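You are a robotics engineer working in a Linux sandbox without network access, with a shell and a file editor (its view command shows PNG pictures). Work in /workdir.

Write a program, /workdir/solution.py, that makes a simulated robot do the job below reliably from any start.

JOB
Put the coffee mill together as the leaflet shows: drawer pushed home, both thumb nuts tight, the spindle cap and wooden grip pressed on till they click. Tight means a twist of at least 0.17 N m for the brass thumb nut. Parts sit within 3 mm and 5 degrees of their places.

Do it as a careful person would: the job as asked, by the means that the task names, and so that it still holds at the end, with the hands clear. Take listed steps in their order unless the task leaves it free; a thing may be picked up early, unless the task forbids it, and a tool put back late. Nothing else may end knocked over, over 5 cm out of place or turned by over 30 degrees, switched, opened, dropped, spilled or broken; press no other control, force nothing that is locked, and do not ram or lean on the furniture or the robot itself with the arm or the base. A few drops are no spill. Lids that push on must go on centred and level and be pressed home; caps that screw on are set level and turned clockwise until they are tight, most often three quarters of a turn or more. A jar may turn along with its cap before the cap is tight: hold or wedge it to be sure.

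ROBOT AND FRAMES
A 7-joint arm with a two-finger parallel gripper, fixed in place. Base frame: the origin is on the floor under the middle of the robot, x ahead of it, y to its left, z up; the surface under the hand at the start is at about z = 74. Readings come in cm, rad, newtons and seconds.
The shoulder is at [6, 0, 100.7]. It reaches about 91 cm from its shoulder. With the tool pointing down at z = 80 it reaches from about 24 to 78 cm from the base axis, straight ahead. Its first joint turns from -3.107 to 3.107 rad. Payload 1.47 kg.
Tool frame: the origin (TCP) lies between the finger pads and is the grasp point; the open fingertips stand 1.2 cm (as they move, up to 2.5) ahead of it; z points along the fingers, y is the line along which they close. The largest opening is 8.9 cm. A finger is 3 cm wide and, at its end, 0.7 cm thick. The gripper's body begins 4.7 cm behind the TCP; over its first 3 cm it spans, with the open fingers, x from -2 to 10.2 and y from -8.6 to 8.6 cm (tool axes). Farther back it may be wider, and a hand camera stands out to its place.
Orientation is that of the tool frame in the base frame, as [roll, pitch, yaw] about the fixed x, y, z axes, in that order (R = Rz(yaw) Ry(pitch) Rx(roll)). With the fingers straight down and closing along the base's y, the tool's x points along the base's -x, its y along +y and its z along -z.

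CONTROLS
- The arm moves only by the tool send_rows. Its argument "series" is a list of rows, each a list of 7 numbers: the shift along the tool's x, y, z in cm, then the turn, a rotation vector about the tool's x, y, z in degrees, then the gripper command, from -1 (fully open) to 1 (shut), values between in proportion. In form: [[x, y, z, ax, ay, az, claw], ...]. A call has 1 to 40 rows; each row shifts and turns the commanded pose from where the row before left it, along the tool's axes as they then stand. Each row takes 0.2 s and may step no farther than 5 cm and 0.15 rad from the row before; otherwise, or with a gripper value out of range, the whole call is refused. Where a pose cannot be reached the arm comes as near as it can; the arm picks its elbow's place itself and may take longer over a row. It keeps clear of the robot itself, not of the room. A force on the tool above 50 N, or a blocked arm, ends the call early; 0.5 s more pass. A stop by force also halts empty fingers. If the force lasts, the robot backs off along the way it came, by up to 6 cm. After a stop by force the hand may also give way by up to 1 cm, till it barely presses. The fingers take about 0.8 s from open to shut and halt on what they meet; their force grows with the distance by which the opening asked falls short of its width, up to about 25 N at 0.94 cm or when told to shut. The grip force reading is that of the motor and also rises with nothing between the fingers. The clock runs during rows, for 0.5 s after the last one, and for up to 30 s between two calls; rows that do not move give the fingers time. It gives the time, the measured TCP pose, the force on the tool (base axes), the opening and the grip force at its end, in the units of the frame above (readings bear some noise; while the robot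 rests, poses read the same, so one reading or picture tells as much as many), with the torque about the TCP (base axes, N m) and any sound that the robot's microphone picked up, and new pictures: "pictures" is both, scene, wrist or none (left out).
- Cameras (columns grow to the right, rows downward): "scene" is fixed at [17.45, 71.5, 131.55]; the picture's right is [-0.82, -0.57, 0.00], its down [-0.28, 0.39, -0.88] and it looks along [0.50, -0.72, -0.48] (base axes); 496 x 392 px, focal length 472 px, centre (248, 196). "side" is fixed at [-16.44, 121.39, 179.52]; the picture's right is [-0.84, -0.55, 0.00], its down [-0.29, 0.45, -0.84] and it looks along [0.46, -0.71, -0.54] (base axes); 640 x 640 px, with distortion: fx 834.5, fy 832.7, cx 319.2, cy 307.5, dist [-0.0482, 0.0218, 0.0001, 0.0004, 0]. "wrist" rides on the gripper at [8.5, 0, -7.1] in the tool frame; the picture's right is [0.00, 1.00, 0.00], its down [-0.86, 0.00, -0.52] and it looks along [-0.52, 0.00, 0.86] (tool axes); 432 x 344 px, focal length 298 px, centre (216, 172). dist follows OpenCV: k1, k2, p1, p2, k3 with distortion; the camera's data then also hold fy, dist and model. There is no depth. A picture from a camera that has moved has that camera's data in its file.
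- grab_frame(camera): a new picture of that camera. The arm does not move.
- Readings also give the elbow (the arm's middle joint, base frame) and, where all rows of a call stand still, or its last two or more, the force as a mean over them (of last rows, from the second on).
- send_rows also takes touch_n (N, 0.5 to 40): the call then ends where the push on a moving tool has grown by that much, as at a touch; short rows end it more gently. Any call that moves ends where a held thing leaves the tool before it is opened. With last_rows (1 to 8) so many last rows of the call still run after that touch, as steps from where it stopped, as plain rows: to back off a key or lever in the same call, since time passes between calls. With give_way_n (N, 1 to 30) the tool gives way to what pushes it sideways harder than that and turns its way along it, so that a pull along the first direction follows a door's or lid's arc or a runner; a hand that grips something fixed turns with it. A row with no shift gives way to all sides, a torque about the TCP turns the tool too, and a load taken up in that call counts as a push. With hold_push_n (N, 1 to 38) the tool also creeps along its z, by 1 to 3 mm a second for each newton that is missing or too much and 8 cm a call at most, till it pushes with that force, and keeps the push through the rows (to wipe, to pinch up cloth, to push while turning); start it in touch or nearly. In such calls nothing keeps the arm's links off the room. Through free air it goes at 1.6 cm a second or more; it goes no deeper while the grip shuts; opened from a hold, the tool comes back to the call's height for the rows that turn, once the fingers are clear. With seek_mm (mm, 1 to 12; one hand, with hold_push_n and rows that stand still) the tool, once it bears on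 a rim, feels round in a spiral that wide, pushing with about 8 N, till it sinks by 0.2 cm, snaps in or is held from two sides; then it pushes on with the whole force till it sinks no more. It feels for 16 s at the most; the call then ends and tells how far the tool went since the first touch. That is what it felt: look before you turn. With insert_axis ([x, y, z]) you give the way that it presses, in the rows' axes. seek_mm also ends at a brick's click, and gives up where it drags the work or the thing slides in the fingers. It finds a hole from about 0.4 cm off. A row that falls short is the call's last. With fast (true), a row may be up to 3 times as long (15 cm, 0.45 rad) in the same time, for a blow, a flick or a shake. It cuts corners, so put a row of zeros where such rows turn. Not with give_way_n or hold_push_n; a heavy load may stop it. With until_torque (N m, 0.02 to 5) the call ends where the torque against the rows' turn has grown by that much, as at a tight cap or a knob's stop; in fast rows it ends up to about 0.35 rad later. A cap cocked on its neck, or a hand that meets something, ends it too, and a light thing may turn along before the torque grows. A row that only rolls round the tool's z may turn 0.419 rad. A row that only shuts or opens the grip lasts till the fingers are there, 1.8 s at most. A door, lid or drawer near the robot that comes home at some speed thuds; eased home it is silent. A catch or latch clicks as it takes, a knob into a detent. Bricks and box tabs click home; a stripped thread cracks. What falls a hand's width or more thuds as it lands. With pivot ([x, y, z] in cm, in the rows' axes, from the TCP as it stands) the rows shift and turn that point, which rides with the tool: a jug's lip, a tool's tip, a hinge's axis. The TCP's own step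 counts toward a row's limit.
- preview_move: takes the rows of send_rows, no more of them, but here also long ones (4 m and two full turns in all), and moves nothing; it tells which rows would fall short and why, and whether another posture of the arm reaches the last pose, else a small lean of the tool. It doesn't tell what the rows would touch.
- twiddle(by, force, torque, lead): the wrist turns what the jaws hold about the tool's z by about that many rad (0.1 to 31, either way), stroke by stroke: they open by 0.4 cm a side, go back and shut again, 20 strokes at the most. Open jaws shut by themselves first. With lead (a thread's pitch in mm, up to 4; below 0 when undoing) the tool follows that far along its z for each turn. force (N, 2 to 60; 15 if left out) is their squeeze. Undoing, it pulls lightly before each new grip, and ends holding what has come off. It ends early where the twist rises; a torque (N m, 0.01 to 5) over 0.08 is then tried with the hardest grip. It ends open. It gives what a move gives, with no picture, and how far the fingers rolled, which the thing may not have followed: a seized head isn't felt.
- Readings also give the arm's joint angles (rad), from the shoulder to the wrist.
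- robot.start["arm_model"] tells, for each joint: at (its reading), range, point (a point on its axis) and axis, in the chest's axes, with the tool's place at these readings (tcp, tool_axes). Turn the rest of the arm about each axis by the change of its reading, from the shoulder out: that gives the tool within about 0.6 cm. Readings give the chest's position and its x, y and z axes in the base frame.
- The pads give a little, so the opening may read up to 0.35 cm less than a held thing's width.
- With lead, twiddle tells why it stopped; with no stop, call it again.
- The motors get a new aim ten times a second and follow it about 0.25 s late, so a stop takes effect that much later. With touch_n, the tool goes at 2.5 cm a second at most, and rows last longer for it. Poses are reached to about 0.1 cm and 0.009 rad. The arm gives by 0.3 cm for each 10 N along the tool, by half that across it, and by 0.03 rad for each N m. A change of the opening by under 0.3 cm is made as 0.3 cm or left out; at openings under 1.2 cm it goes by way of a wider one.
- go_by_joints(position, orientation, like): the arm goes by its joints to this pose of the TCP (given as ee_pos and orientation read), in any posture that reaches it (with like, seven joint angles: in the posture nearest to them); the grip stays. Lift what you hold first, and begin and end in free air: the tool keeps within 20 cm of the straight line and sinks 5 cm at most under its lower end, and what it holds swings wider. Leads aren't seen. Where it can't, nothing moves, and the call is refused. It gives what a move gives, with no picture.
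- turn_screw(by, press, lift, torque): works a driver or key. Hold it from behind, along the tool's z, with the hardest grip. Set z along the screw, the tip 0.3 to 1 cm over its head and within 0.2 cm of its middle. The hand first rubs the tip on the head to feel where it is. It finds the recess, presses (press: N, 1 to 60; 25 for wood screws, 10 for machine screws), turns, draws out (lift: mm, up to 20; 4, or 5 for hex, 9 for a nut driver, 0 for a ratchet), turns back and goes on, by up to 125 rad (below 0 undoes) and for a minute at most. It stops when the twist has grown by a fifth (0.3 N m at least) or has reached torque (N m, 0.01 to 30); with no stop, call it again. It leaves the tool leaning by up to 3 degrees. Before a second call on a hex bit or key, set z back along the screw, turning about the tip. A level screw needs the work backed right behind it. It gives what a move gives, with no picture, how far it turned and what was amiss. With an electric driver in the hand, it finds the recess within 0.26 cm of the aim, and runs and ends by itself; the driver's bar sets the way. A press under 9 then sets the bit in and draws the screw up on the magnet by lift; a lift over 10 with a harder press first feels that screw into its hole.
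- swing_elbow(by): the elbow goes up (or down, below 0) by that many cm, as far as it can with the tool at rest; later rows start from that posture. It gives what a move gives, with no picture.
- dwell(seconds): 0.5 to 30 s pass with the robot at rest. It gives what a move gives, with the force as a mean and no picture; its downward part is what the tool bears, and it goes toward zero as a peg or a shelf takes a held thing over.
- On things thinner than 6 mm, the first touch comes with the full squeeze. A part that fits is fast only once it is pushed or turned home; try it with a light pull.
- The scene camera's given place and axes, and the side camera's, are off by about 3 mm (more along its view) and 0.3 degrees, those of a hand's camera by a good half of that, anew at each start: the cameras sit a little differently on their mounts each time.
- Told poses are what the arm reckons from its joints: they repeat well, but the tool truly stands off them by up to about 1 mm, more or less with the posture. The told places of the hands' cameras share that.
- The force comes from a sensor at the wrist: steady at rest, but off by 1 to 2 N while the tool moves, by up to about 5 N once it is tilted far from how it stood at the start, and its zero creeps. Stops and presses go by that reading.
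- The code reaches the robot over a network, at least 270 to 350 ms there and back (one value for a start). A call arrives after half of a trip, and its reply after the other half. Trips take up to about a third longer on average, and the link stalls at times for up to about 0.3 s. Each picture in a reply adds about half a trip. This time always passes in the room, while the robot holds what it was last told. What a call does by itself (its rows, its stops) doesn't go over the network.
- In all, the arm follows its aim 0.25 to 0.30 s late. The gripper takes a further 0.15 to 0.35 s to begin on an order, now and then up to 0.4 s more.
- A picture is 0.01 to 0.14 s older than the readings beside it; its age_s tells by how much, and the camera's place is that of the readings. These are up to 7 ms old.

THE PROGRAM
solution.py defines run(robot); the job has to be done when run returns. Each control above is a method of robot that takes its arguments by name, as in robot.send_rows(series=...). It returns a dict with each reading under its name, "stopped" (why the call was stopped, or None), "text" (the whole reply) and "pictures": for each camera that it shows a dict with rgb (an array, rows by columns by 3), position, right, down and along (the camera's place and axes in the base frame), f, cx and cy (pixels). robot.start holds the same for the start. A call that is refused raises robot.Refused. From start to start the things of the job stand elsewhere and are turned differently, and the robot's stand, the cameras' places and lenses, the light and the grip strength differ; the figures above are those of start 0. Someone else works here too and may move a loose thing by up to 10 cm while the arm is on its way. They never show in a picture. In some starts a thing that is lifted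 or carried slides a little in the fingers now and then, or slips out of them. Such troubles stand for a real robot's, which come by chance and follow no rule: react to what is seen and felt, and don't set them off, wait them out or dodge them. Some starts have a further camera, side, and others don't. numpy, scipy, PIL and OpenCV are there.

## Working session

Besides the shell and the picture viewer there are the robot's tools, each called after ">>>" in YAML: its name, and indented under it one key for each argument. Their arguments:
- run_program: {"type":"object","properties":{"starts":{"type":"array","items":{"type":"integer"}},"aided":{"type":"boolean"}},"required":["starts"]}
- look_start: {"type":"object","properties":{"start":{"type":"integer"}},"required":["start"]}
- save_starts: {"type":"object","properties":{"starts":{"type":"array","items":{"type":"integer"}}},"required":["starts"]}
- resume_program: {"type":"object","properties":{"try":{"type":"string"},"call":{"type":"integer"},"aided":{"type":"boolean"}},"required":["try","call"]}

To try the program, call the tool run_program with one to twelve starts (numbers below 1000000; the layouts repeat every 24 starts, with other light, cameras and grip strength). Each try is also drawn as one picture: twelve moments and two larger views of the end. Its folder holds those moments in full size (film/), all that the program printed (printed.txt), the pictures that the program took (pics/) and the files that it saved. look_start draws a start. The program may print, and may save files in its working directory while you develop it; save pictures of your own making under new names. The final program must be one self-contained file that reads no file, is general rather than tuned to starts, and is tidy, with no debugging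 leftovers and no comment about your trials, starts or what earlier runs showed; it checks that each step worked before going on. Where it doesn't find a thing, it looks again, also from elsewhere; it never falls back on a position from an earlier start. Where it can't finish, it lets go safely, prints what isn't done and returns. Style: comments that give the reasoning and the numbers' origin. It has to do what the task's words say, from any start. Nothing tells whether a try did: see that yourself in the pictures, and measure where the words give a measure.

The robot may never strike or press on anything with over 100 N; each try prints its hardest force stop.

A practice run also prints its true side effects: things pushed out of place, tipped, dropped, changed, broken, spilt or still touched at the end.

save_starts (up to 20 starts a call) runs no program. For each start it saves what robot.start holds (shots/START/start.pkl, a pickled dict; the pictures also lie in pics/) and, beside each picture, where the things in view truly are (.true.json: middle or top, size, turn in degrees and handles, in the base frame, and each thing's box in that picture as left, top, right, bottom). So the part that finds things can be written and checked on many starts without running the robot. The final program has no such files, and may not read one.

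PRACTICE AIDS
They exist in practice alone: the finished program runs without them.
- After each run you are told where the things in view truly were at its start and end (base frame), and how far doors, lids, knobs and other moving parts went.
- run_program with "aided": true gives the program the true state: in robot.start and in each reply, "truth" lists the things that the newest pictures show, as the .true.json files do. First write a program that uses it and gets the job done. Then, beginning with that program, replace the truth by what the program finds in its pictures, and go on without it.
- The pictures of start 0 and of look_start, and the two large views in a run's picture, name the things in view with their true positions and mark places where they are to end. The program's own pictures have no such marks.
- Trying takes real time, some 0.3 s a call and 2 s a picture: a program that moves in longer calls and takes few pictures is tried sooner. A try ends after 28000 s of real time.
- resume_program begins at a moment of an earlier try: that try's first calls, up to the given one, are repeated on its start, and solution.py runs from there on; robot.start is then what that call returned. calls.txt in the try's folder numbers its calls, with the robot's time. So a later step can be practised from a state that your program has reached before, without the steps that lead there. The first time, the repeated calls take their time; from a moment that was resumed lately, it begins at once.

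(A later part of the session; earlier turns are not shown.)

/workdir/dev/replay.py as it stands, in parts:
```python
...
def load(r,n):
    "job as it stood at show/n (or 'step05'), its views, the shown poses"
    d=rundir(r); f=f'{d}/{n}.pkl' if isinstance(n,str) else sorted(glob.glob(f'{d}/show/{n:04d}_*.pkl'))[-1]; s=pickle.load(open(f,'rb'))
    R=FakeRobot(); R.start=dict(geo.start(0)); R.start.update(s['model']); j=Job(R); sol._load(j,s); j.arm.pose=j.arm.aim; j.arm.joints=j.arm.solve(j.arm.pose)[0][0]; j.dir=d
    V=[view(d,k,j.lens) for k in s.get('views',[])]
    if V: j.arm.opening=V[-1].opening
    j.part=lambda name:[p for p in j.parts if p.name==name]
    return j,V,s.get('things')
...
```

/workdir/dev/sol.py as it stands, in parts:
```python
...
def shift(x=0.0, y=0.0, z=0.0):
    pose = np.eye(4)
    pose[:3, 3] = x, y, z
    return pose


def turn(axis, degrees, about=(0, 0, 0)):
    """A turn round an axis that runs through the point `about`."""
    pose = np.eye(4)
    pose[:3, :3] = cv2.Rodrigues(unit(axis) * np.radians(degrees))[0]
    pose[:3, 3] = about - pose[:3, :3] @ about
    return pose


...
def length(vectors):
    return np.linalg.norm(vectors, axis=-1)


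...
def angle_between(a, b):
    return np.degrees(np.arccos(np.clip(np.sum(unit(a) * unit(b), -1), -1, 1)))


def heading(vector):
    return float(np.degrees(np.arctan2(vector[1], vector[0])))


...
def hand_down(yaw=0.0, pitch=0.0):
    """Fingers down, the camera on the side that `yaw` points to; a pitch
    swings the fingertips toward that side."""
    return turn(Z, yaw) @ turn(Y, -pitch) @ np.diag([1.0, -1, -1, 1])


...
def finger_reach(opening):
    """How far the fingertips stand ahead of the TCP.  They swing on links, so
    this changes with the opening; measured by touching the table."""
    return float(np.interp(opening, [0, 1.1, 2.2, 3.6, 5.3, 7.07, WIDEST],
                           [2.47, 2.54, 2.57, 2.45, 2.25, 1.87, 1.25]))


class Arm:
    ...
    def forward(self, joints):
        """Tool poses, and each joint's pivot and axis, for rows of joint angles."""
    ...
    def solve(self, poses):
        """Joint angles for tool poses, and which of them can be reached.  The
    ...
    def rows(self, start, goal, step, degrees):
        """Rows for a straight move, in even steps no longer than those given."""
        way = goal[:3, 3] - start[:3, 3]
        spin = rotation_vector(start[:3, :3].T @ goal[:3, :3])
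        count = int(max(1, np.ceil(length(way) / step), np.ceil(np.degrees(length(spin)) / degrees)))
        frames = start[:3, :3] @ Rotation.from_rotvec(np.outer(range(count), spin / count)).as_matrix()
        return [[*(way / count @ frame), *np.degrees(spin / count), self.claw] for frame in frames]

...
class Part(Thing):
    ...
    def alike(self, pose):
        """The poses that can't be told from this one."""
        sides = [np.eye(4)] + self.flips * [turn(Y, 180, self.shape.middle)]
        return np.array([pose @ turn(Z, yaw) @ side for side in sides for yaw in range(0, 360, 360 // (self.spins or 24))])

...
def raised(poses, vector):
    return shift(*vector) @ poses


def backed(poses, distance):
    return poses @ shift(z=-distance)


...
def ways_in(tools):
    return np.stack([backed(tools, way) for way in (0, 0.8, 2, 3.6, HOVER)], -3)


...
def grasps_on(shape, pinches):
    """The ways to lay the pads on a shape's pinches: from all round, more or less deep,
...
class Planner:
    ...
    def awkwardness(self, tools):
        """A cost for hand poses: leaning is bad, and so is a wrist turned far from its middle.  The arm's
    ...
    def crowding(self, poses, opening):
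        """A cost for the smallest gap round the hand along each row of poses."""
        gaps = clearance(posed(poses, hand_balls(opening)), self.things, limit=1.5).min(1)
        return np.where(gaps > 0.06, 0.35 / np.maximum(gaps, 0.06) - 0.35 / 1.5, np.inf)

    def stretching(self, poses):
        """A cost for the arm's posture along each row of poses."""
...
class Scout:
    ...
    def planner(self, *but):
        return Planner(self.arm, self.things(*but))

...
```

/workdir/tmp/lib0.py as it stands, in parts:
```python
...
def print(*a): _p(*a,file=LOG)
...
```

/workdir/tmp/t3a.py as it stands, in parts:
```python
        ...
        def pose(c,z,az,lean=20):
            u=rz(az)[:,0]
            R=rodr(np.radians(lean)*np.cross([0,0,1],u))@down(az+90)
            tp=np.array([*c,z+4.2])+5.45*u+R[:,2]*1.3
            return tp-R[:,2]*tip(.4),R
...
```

View /workdir/runs/037_start179/film.png

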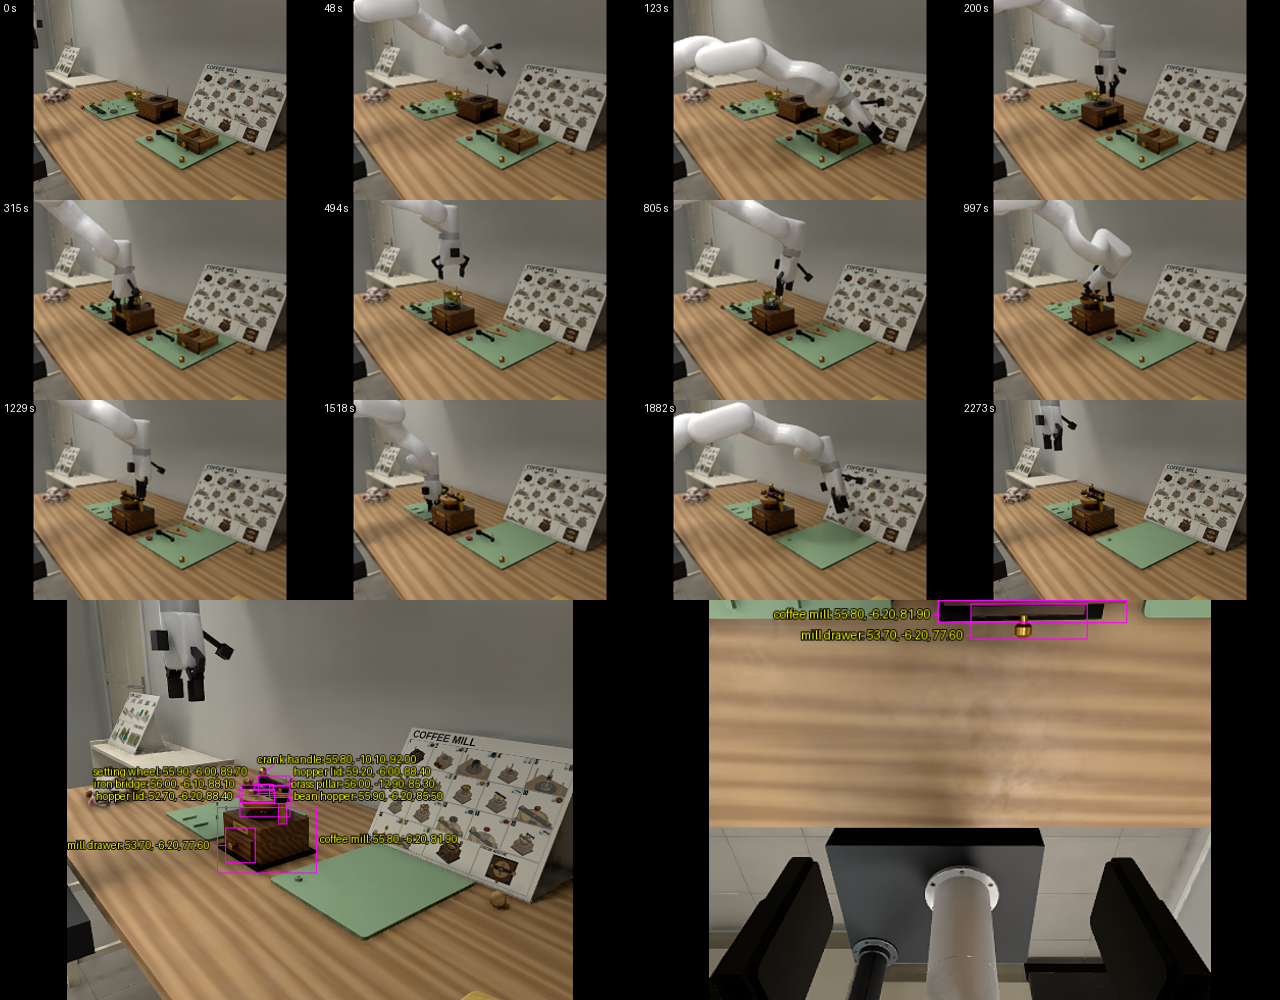

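```bash
cd /workdir; export OMP_NUM_THREADS=1 OPENBLAS_NUM_THREADS=1; cat > tmp/t1.py <<'EOF'
import sys; sys.path.insert(0,'/workdir/dev')
from replay import *
j,V,T=load('037_start179',944); arm=j.arm; g=j.part('grip')[0]
print(arm.limits.T, arm.shoulder)
b=heading(g.middle-arm.shoulder)
for lean in (20,30,40,50,60,70,80):
    rs=np.arange(70,92,.25); tools=np.array([shift(*(arm.shoulder*[1,1,0]+r*turn(Z,b)[:3,0]+76.5*Z))@hand_down(b,lean) for r in rs])
    q,ok=arm.solve(tools); conv=length(arm.forward(q)[0][:,:3,3]-tools[:,:3,3])<.05
    st=length(tools[:,:3,3]-25*tools[:,:3,2]-arm.shoulder)
    print(lean,'ok to',rs[ok].max(),'q',q[ok][-1],'stretch %.1f'%st[ok][-1],'conv to',rs[conv].max(),q[conv][-1][[3,5]])
P=j.planner(g); print(g.pose, j.others[0].pose, j.boards[1].pose[:2,3])
starts=g.alike(g.pose); G=grasps_on(g.shape,g.pinches); rows=[]
for gr in G:
    tools=starts@gr.tool; corner=tools[:,2,3]+finger_reach(gr.width)*tools[:,2,2]-1.5*np.abs(tools[:,2,0]); a=P.awkwardness(tools)
    for k in np.nonzero(np.isfinite(a)&(corner>74.05))[0]:
        rows.append((gr,tools[k],a[k]))
print(len(rows))
tools=np.array([r[1] for r in rows]); q,ok=arm.solve(tools); print('reach',ok.sum())
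for (gr,t,a),qq in zip(itertools.compress(rows,ok),q[ok]):
    c=P.crowding(ways_in(t[None]),gr.opening)[0]; s=P.stretching(np.array([[t,backed(t,6),raised(t,3*Z)]]))[0]
    if np.isfinite(c) or np.isfinite(s): print('g%.1f a%.1f c%.1f s%.1f'%(gr.cost,a,c,s),round(angle_between(t[:3,2],-Z)),qq)
EOF
python tmp/t1.py | head -50
```

```text
[[-3.05 -2.02 -3.05 -0.05 -3.05 -1.66 -3.05]
 [ 3.05  2.06  3.05  3.16  3.05  3.11  3.05]] [  5.98   0.   100.68]
20 ok to 79.75 q [-0.66  1.3   0.    0.68  0.    0.82  0.  ] stretch 71.2 conv to 80.25 [0.53 0.89]
30 ok to 83.0 q [-0.66  1.37  0.    0.64 -0.    0.61  0.  ] stretch 70.5 conv to 83.5 [0.4  0.72]
40 ok to 85.25 q [-0.66  1.41  0.    0.65 -0.    0.38  0.  ] stretch 69.4 conv to 85.75 [0.46 0.46]
50 ok to 86.5 q [-0.66  1.47  0.    0.67 -0.    0.13  0.  ] stretch 67.8 conv to 87.0 [0.52 0.2 ]
60 ok to 86.75 q [-0.66  1.54  0.    0.68  0.   -0.12 -0.  ] stretch 66.1 conv to 87.25 [ 0.53 -0.05]
70 ok to 86.0 q [-0.66  1.63  0.    0.64  0.   -0.35  0.  ] stretch 64.4 conv to 86.5 [ 0.44 -0.25]
80 ok to 84.0 q [-0.66  1.71  0.    0.62  0.   -0.59  0.  ] stretch 62.6 conv to 84.5 [ 0.4  -0.48]
[[ -0.33   0.42  -0.85  76.83]
 [  0.05  -0.89  -0.46 -52.31]
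 [ -0.94  -0.19   0.28  74.47]
 [  0.     0.     0.     1.  ]] [[  1.     0.     0.    80.09]
 [  0.     1.     0.   -36.2 ]
 [  0.     0.     1.    74.  ]
 [  0.     0.     0.     1.  ]] [ 63.4  -32.88]
2544
reach 262
g1.5 a9.0 cinf s1.4 65 [-0.58  1.44  0.    0.66 -1.56  0.56 -0.02]
g1.8 a9.0 cinf s1.4 65 [-0.58  1.43  0.    0.67 -1.57  0.56 -0.01]
g1.1 a9.0 cinf s1.6 65 [-0.59  1.46  0.    0.63 -1.55  0.56 -0.04]
g6.3 a9.0 cinf s1.1 65 [-0.59  1.4   0.    0.71 -1.59  0.56  0.01]
g0.7 a4.9 cinf s1.6 47 [-0.64  1.43  0.    0.63 -0.71  0.38 -0.81]
g1.1 a4.9 cinf s1.3 47 [-0.66  1.41  0.    0.68 -0.72  0.35 -0.8 ]
g0.9 a4.9 cinf s1.5 47 [-0.64  1.42  0.    0.65 -0.72  0.37 -0.8 ]
g1.3 a4.9 cinf s1.2 47 [-0.66  1.4   0.    0.69 -0.73  0.35 -0.79]
g0.7 a4.9 cinf s1.5 47 [-0.66  1.43  0.    0.65 -0.7   0.36 -0.82]
g5.9 a4.9 cinf s1.1 47 [-0.66  1.38  0.    0.72 -0.74  0.34 -0.78]
g1.3 a5.6 cinf s1.6 50 [-0.68  1.42  0.    0.65  0.92  0.39 -2.39]
g2.3 a5.6 cinf s1.6 50 [-0.7   1.4   0.    0.68  0.94  0.4  -2.42]
g2.7 a5.6 cinf s1.8 50 [-0.71  1.43  0.    0.63  0.93  0.42 -2.41]
g3.0 a5.6 cinf s1.3 50 [-0.68  1.38  0.    0.71  0.96  0.38 -2.43]
g0.7 a5.6 cinf s1.8 50 [-0.7   1.43  0.    0.63  0.92  0.41 -2.39]
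g1.7 a5.6 cinf s1.5 50 [-0.68  1.41  0.    0.67  0.93  0.39 -2.4 ]
g1.1 a5.6 cinf s1.7 50 [-0.69  1.44  0.    0.62  0.9   0.4  -2.37]
g3.0 a11.1 cinf s1.7 70 [-0.79  1.47  0.    0.65  1.69  0.69  2.72]
g5.7 a10.4 cinf s1.5 70 [-0.79  1.46  0.    0.65  1.69  0.69 -0.42]
g3.7 a7.8 cinf s1.2 60 [-0.67  1.4   0.    0.71  1.53  0.3  -0.02]
g4.9 a5.6 cinf s1.5 50 [-0.68  1.42  0.    0.65  0.92  0.39  0.75]
g4.1 a7.8 cinf s1.4 60 [-0.68  1.43  0.    0.67  1.49  0.31  0.02]
g5.9 a5.6 cinf s1.4 50 [-0.7   1.4   0.    0.67  0.94  0.4   0.72]
g5.9 a7.8 cinf s0.9 60 [-0.67  1.37  0.    0.75  1.58  0.3  -0.06]
g6.6 a5.6 cinf s1.1 50 [-0.68  1.38  0.    0.71  0.96  0.38  0.71]
g6.3 a5.6 cinf s1.6 50 [-0.71  1.43  0.    0.63  0.92  0.42  0.73]
g6.3 a7.8 cinf s1.1 60 [-0.69  1.39  0.    0.72  1.54  0.31 -0.03]
g4.3 a5.6 cinf s1.6 50 [-0.7   1.43  0.    0.63  0.91  0.41  0.75]
g4.3 a7.8 cinf s1.1 60 [-0.67  1.39  0.    0.72  1.55  0.3  -0.03]
g5.3 a5.6 cinf s1.4 50 [-0.68  1.41  0.    0.67  0.93  0.39  0.74]
g4.7 a7.8 cinf s1.3 60 [-0.69  1.42  0.    0.68  1.51  0.31  0.  ]
g3.6 a7.8 cinf s1.3 60 [-0.67  1.42  0.    0.68  1.51  0.3   0.01]Exception ignored on flushing sys.stdout:
BrokenPipeError: [Errno 32] Broken pipe
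```

```bash
cd /workdir; wc -l src/*
```

```text
    90 src/a_base.py
   146 src/b_arm.py
   243 src/c_shapes.py
   309 src/d_view.py
   301 src/e_find.py
   240 src/f_plan.py
    85 src/g_parts.py
   247 src/h_scout.py
   294 src/i_handle.py
   423 src/j_job.py
  2378 total
```

```bash
cd /workdir; cat src/i_handle.py
```

```text
# ---------------------------------------------------------------- handling things

TOUCH = 4.0                     # N; the force reading wanders by 1 to 2 N while the tool moves
LIFT = 3.0                      # frees a part from the boards' pegs and from the spindle's holder


class Handler(Scout):
    """Takes parts, sets them down, and shifts the mill."""

    def push(self, goal, step=0.1, force=TOUCH):
        """Move till something is met.  A stop may be mere noise, so a second push has to confirm it."""
        for attempt in range(5):
            start = self.arm.pose
            if self.move(goal, step=step, touch_n=force):
                return True
            if attempt and length(self.arm.pose[:3, 3] - start[:3, 3]) < 0.08:
                break
            step = min(step, 0.15)
        return length(self.arm.pose[:3, 3] - goal[:3, 3]) < 0.08

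    def take(self, part, grasp, start, views, lift):
        """Close the fingers on a part, lift it, and look how it sits in them."""
        arm, part.pose = self.arm, start
        arm.grip(grasp.opening)
        self.travel(backed(start @ grasp.tool, HOVER))
        view, others = self.look(), self.things(part)
        before, seen = score(part, views, others), len(view.outline(part, others)) > 30
        lean = 3 if part.shape.size > 2.5 else 0.3
        fit(part, views + [view], others, (0.3, 0.3, 0.2, lean, lean, 3 if part.spins else 0.001), start, reaches=(3, 2, 1.5))
        LOG("take", part.name, round(before, 2), round(score(part, [view], others), 2), seen, part.middle - carry(start, part.shape.middle))  #D
        SHOW("take_" + part.name, [view], [part], others)  #D
        if seen and score(part, [view], others) < 0.4 * before:
            raise Trouble(f"the {part.name} is no longer where it was seen")
        tool = part.pose @ grasp.tool
        if not (self.push(backed(tool, 1.2), 0.5) and self.push(tool, 0.2)) and length(arm.pose[:3, 3] - tool[:3, 3]) > 0.25:
            self.move(backed(arm.aim, HOVER))
            raise Trouble(f"the fingers met something on their way to the {part.name}")
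        arm.grip(0)
        LOG("grip", arm.opening, grasp.width, (inverse(tool) @ arm.pose)[:3, 3])  #D
        if abs(arm.opening - grasp.width) > 0.35:
            width = arm.opening
            part.phantoms += [part.middle] * (width < 0.25)
            self.release(max(grasp.opening, width + 0.6))
            raise Trouble(f"the fingers closed to {width:.1f} cm on the {part.name}, not to {grasp.width:.1f}")
        # The pads centre the part between them; along them it stays where it was.
        self.held, self.grasp, self.gauged, part.seat = part, grasp, True, None
        self.hold = shift(*(inverse(arm.pose) @ tool)[:3, 3] * [1, 0, 1]) @ inverse(grasp.tool)
        if not self.push(raised(arm.aim, lift), 0.5, 12):
            self.release()
            raise Trouble(f"the {part.name} is caught on something")
        view = self.look()      # so far its place is equally unsure in all directions
        self.gauge(view, np.cross(part.middle - view.camera[:3, 3], view.tool[:3, 1]))
        sunk = (carry(start, part.shape.skin) + lift)[:, 2].min() - carry(part.pose, part.shape.skin)[:, 2].min()
        if sunk > 0.7:          # it may still be on its peg
            self.push(raised(arm.aim, sunk * Z), 0.5, 12)

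    def gauge(self, view, way=Z, threaded=False):
        """Find how the held part sits between the pads.  It can only slide along them and swing round
        the line on which they close.  One picture can't tell a shift along its line of sight, so the `way`
        in which the part may be a little off is given.  A long slide is sought the way that it would fall."""
        part, tool, others = self.held, view.tool, self.things()
        pinch = carry(self.grasp.tool, (finger_reach(self.grasp.width) - 0.6) * Z)

        def axes(way):
            across = unit(np.cross(tool[:3, 1], way))
            return np.transpose([across, tool[:3, 1], np.cross(across, tool[:3, 1])])

        def refined(pose, way, slide, swing):
            guess = Thing(part.shape, pose)
            fit(guess, [view], others, (0.001, 0.1, slide, rock, swing, rock), axes(way), reaches, True, pinch)
            return *evidence(guess, [view], others, True), guess.pose

        # The pads hold a small part truer than a picture can tell.
        start, rock, reaches = tool @ self.hold, 1 if part.shape.size > 2.5 else 0.001, (3, 2, 1.5)
        if part.shape is HOPPER:        # the pads roll on its curved wall
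            rock, reaches = 3, (7, 5, 3, 2, 1.5)
            start = max((refined(turn(tool[:3, 0], roll, carry(start, pinch)) @ start, way, 0.15, 2)
                         for roll in range(-9, 10, 3)), key=first)[2]
        shown, total, kept = refined(start, way, 0.15, 1.5 if part.shape.size > 2.5 else 0.4)
        across, _, down = axes(Z).T
        offsets = lattice(3.5, 0.12, across, down)
        bias = 0.12 * np.sqrt(2 * np.abs(offsets @ across) + 0.15 * np.abs(offsets @ down))
        rough = []
        for swing in () if threaded else range(-100, 101, 4):
            swung = turn(tool[:3, 1], swing, carry(start, pinch)) @ start
            scores = view.sweep(part.shape, swung, offsets, True) - bias - 0.001 * abs(swing)
            rough.append((scores.max(), swing, shift(*offsets[scores.argmax()]) @ swung))
        # Some edge of the room always fits a part of which little shows, so then a slide has to be clearly better.
        found, margin = [(shown / total, kept)], np.interp(total, (500, 1000), (0.12, 0.06))
        for _, swing, guess in sorted(rough, key=first)[-4:]:
            shown, own, guess = refined(guess, Z, 0.3, 3)
            found.append((shown / max(own, 0.8 * total) - margin - 0.003 * min(abs(swing), 40), guess))
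        worth, pose = max(found, key=first)
        change = inverse(tool) @ pose @ inverse(self.hold)  #D
        LOG("gauge", part.name, round(total), [round(f[0], 2) for f in found], carry(pose, pinch) - carry(tool @ self.hold, pinch), np.degrees(rotation_vector(change)), self.arm.opening)  #D
        self.hold, part.pose, self.gauged = inverse(tool) @ pose, pose, worth > 0.2
        SHOW("gauge_" + part.name, [view], [part], others, True)  #D

    def release(self, opening=None):
        """Open the fingers and draw them straight back."""
        self.held = None
        self.arm.grip(opening or self.grasp.opening)
        self.move(backed(self.arm.aim, 1.5), step=0.5)
        self.move(backed(self.arm.aim, HOVER - 1.5))

    def rests(self, part, reserved):
        """Poses in which a part could be let go over a free spot of the table, each with a cost.  Upright is
        best.  A round part that has to lie is so turned that a hand leaning by 55 degrees gets at its top."""
        spots = np.c_[GRID[::4, ::4].reshape(-1, 2), np.full(GRID[::4, ::4, 0].size, TABLE + 0.5)]
        away = length((spots - self.arm.shoulder)[:, :2])
        spots = spots[(away > (34 if tilt_of(part.pose) < 30 else 44)) & (away < 58) & (spots[:, 0] > 37)]
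        room = clearance(dots(spots)[:, None], self.things(part) + reserved, False, part.shape.radius + 6)
        spot = spots[np.argmax(8 * room - length(spots - part.middle) + 30 * (length((spots - part.middle)[:, :2]) > 4))]
        yaws, drops = np.arange(0, 360, 20), (0, 0.4, 0.9)
        ways = [(turn(Z, yaw), drop, 6 * drop) for yaw in (yaws if part.spins else [0]) for drop in drops
                if part.shape is not SPINDLE]
        if part.spins:          # it falls flat when it is let go
            ways += [(turn(Z, yaw) @ turn(axis, lean), 0, 12 + abs(lean) / 3)
                     for yaw in yaws for axis in (X, Y) for lean in (-65, -35, 35, 65)]
        else:
            planner, hands = self.planner(part), np.array([shift(*spot + 2.7 * Z) @ hand_down(yaw + 180, 55) for yaw in yaws])
            retake = planner.awkwardness(hands) + planner.crowding(ways_in(hands), 4) + planner.stretching(ways_in(hands))
            ways += [(turn(Z, yaws[k]) @ turn(Y, lean), drop, min(retake[k], 30) + 6 + 6 * drop + 10 * part.moves)
                     for k in np.argsort(retake)[:6] for lean in (part.lies, 90)[:1 + (part.lies < 70)] for drop in drops]
        poses, costs = [], []
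        for attitude, drop, cost in ways:
            for pose in part.alike(attitude @ shift(*-part.shape.middle)):
                poses.append(shift(*spot[:2], TABLE + drop - carry(pose, part.shape.skin)[:, 2].min()) @ pose)
                costs.append(cost)
        return np.array(poses), np.array(costs, float)

    def put_down(self, reserved=()):
        """Set the held part down on a free spot."""
        part = self.held
        grasp = Grasp(inverse(self.hold), self.grasp.width, self.grasp.opening)
        poses, costs = self.rests(part, list(reserved))
        planner = self.planner()
        for drop in (0, 0.6, 1.5):      # the fingers may reach lower than the part
            tools = raised(poses, drop * Z) @ grasp.tool
            cost, number = planner.cheapest(grasp, tools, costs + planner.awkwardness(tools), LIFT * Z)
            if np.isfinite(cost):
                break
        else:
            raise Trouble(f"there is no place to put the {part.name} down")
        LOG("put_down", part.name, carry(poses[number], part.shape.middle), round(tilt_of(poses[number])), drop, round(cost, 1))  #D
        self.travel(raised(tools[number], (LIFT + (1 if self.gauged else 1.5 * part.shape.size)) * Z))
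        self.gauge(self.look())
        tool = raised(poses[number], drop * Z) @ inverse(self.hold)
        if angle_between(tool[:3, 2], self.arm.pose[:3, 2]) > 10:   # it has swung on the way; better let it topple
            tool = raised(self.arm.aim, (TABLE + drop - carry(part.pose, part.shape.skin)[:, 2].min()) * Z)
        if self.push(raised(tool, 0.7 * Z), 0.4):
            self.push(raised(tool, -0.5 * Z), 0.15)
        self.release()

    def set_aside(self, part, views, reserved=(), lift=LIFT * Z):
        plan = self.planner(part).carrying(part, lift, *self.rests(part, list(reserved)), LIFT * Z, 90)
        if plan is None:
            return self.rake(part)
        self.take(part, *plan[:2], views, lift)
        self.put_down(reserved)
        part.moves += 1

    def rake(self, part):
        """The fingers can't get round a part: set their shut tips on it, and draw it to where there is more room."""
        skin, planner = carry(part.pose, part.shape.skin), self.planner(part)
        top = skin[skin[:, 2] > skin[:, 2].max() - 0.15].mean(0)
        ways = np.array([3.5 * turn(Z, angle)[:3, 0] for angle in range(0, 360, 15)])
        tools = np.array([shift(*top) @ hand_down(yaw) @ shift(x, 0, -finger_reach(0))
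                          for yaw in range(0, 360, 15) for x in (0, -1, 1)])
        paths = np.array([[[backed(tool, 3), tool, raised(tool, way / 2), raised(tool, way)] for tool in tools] for way in ways])
        costs = planner.awkwardness(tools) + planner.crowding(paths.reshape(-1, 4, 4, 4), 0).reshape(len(ways), -1)
        for share in (0.15, 0.4, 0.7, 1):   # the part had better not run into anything, nor into the mill
            costs -= 3 * clearance(dots((skin + share * ways[:, None] + 0.2 * Z).reshape(-1, 3)).reshape(len(ways), -1, 4),
                                   [thing for thing in planner.things if thing not in self.boards], False)[:, None]
        costs += np.random.default_rng(part.moves).random(costs.shape)      # a second try goes another way
        above, tool, _, end = paths.reshape(-1, 4, 4, 4)[costs.argmin()]
        if np.isinf(costs.min()) or np.isinf(planner.stretching(np.array([[above, tool, end]]))[0]):
            raise Trouble(f"the fingers can't get at the {part.name}")
        part.moves += 1
        self.arm.grip(0)
        self.travel(above)
        if not self.push(backed(tool, -0.5), 0.2):
            self.move(raised(self.arm.aim, end[:3, 3] - tool[:3, 3]), step=0.2, hold_push_n=4)
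        self.move(backed(self.arm.aim, HOVER))
        part.pose = raised(part.pose, (end[:3, 3] - tool[:3, 3]) / 2)

    def ways_for_mill(self, home, stuck):
        """The best way to slide the mill home: aside from its neighbours, to a spot where it can
        turn, round, and into place.  Gives the way's poses and the parts that are in it."""
        start = np.r_[self.mill.pose[:2, 3], heading(self.mill.pose[:3, 0])]
        end = np.r_[home[:2, 3], start[2] + wrap(heading(home[:3, 0]) - start[2])]
        corners = np.array([[start, start + aside, [*via, start[2]], [*via, end[2]], end] for aside in lattice(3, 1.5)
                            for via in end[:2] + list(itertools.product((3, 0, -3, -6, -9, -12, -15), (0, -2, 2)))])
        ways = np.concatenate([np.linspace(corners[:, leg], corners[:, leg + 1], count, axis=1)
                               for leg, count in enumerate((3, 8, 13, 6))], 1)
        costs = 0.1 * length(np.diff(corners[..., :2], axis=1)).sum(1)
        cos, sin = np.cos(np.radians(ways[..., 2:])), np.sin(np.radians(ways[..., 2:]))
        blocked = {}
        for thing in self.things(self.mill):
            points = carry(thing.pose, thing.shape.skin)
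            points = points[length(points[:, :2] - (start + end)[:2] / 2) < 36]
            if not len(points):
                continue
            x, y = (points[::len(points) // 90 + 1, k] - ways[..., k, None] for k in (0, 1))
            gaps = np.maximum(np.abs(x * cos + y * sin) - 8.8, np.abs(y * cos - x * sin + 0.25) - 8.0).min(-1)
            if thing in self.parts:     # at the end it must leave the fingers room, and the drawer its lane
                lane = np.maximum(np.abs(x * cos + y * sin) - 8, np.abs(y * cos - x * sin + 16) - 9)[:, -1].min(-1)
                blocked[thing] = (gaps.min(1) < np.minimum(1.0, gaps[:, 0] - 0.15)) | (gaps[:, -1] < 1.8) | (lane < 0)
                costs += blocked[thing] * (40 if thing in stuck else 4)
            else:
                costs += 6 * np.maximum(0, np.minimum(0.8, gaps[:, 0]) - gaps.min(1))
        best = costs.argmin()
        LOG("mill way", corners[best].round(1).tolist(), round(costs[best], 1), [part.name for part in blocked if blocked[part][best]])  #D
        way = [start]
        for corner in corners[best, 1:]:    # the mill twists in the fingers, so it is looked at every 3 cm or 15 degrees
            way += list(np.linspace(way[-1], corner, 1 + int(np.ceil(np.abs((corner - way[-1]) / (3, 3, 15)).max() - 0.1)))[1:])
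        return ([shift(x, y, TABLE) @ turn(Z, yaw) for x, y, yaw in way if abs(yaw - start[2]) < 125],
                [part for part in blocked if blocked[part][best]])

    def drag_mill(self, way):
        """Clamp the wall between the mill's well and its front or back, and slide the mill along."""
        arm, planner = self.arm, self.planner(self.mill)
        clamps = np.array([shift(0, side * 4.2, 10.35) @ hand_down(yaw) for side in (1, -1) for yaw in (0, 180)])
        tools = np.array(way) @ clamps[:, None]
        joints, reached = arm.solve(tools)
        wrist = np.unwrap(joints[:, 6].reshape(len(clamps), -1))
        costs = np.abs(wrist).max(1) + planner.crowding(tools, 5.8) + 10 * ~reached.reshape(len(clamps), -1).all(1)
        clamp = clamps[costs.argmin()]
        arm.grip(5.8)
        self.travel(backed(self.mill.pose @ clamp, HOVER))
        if not (self.refit_mill([self.look()]) and self.push(self.mill.pose @ clamp, 0.4)):
            self.move(backed(arm.aim, HOVER))
            raise Trouble("the fingers did not get into the mill's well")
        arm.grip(0)
        LOG("clamp", arm.opening)  #D
        for goal in way[1:] + way[-1:]:
            grasp = inverse(self.mill.pose) @ arm.aim
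            went = arm.glide(goal @ grasp, step=1.0, degrees=5)
            self.place_mill(arm.pose @ inverse(grasp))
            self.mill.pose = shift(*self.mill.pose[:2, 3], TABLE) @ turn(Z, heading(self.mill.pose[:3, 0]))
            found = self.search_mill([view := self.look()], 1.8, 18)
            if not (found and went) or angle_between((self.mill.pose @ clamp)[:3, 0], arm.pose[:3, 0]) > 23:
                break           # twisted any farther, the wall would lever the fingers open
            SHOW("drag", [view], [self.mill], self.things())  #D
            LOG("drag", self.mill.pose[:2, 3] - goal[:2, 3], round(wrap(heading(self.mill.pose[:3, 0]) - heading(goal[:3, 0]))), "lag", np.degrees(rotation_vector(inverse(self.mill.pose @ clamp) @ arm.pose))[2].round(), arm.opening, arm.force)  #D
        arm.glide(self.mill.pose @ clamp, step=0.5, degrees=5, touch_n=10)      # take the twist out of the grip
        self.release(6.0)

    def bring_mill(self):
        """Slide the mill to where the arm reaches all round it: between the boards,
        50 cm from the shoulder, with the drawer's opening toward the robot."""
        home = shift(self.arm.shoulder[0] + 50, np.mean([board.middle[1] for board in self.boards]), TABLE) @ turn(Z, -90)
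        stuck = []
        for _ in range(14):
            try:
                way, blockers = self.ways_for_mill(home, stuck)
                blockers = [part for part in blockers if part not in stuck]
                if blockers:
                    stuck.append(part := blockers[0])
                    lane = [Thing(DRAWER, home @ shift(0, -y)) for y in (16, 22)]
                    self.set_aside(part, self.find(part), [Thing(MILL, pose) for pose in (*way, home)] + lane)
                    stuck.pop()
                elif length(self.mill.pose[:3, 3] - home[:3, 3]) > 2.2 or angle_between(self.mill.pose[:3, 0], home[:3, 0]) > 8:
                    self.drag_mill(way)
                    self.check_mill()
                    stuck = []
                else:
                    return
            except Trouble as trouble:
                self.recover(trouble)
        raise Trouble("the mill could not be brought within reach")

    def let_go(self):
        """Set the held part down: on a free spot if one will do, and else on whatever is below it."""
        try:
            self.put_down()
        except Trouble:
            if not self.held:
                raise
            self.push(raised(self.arm.aim, (TABLE - self.arm.aim[2, 3]) * Z), 0.3)
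            self.release()

    def recover(self, trouble):
        """Get back to empty fingers in free air, with the mill's place known."""
        print("Trying again:", trouble)
        LOG("TROUBLE", trouble)  #D
        for remedy in [self.let_go] * bool(self.held) + [self.check_mill]:
            try:
                remedy()
            except Trouble as again:
                print("Trying again:", again)
                LOG("TROUBLE", again)  #D
```

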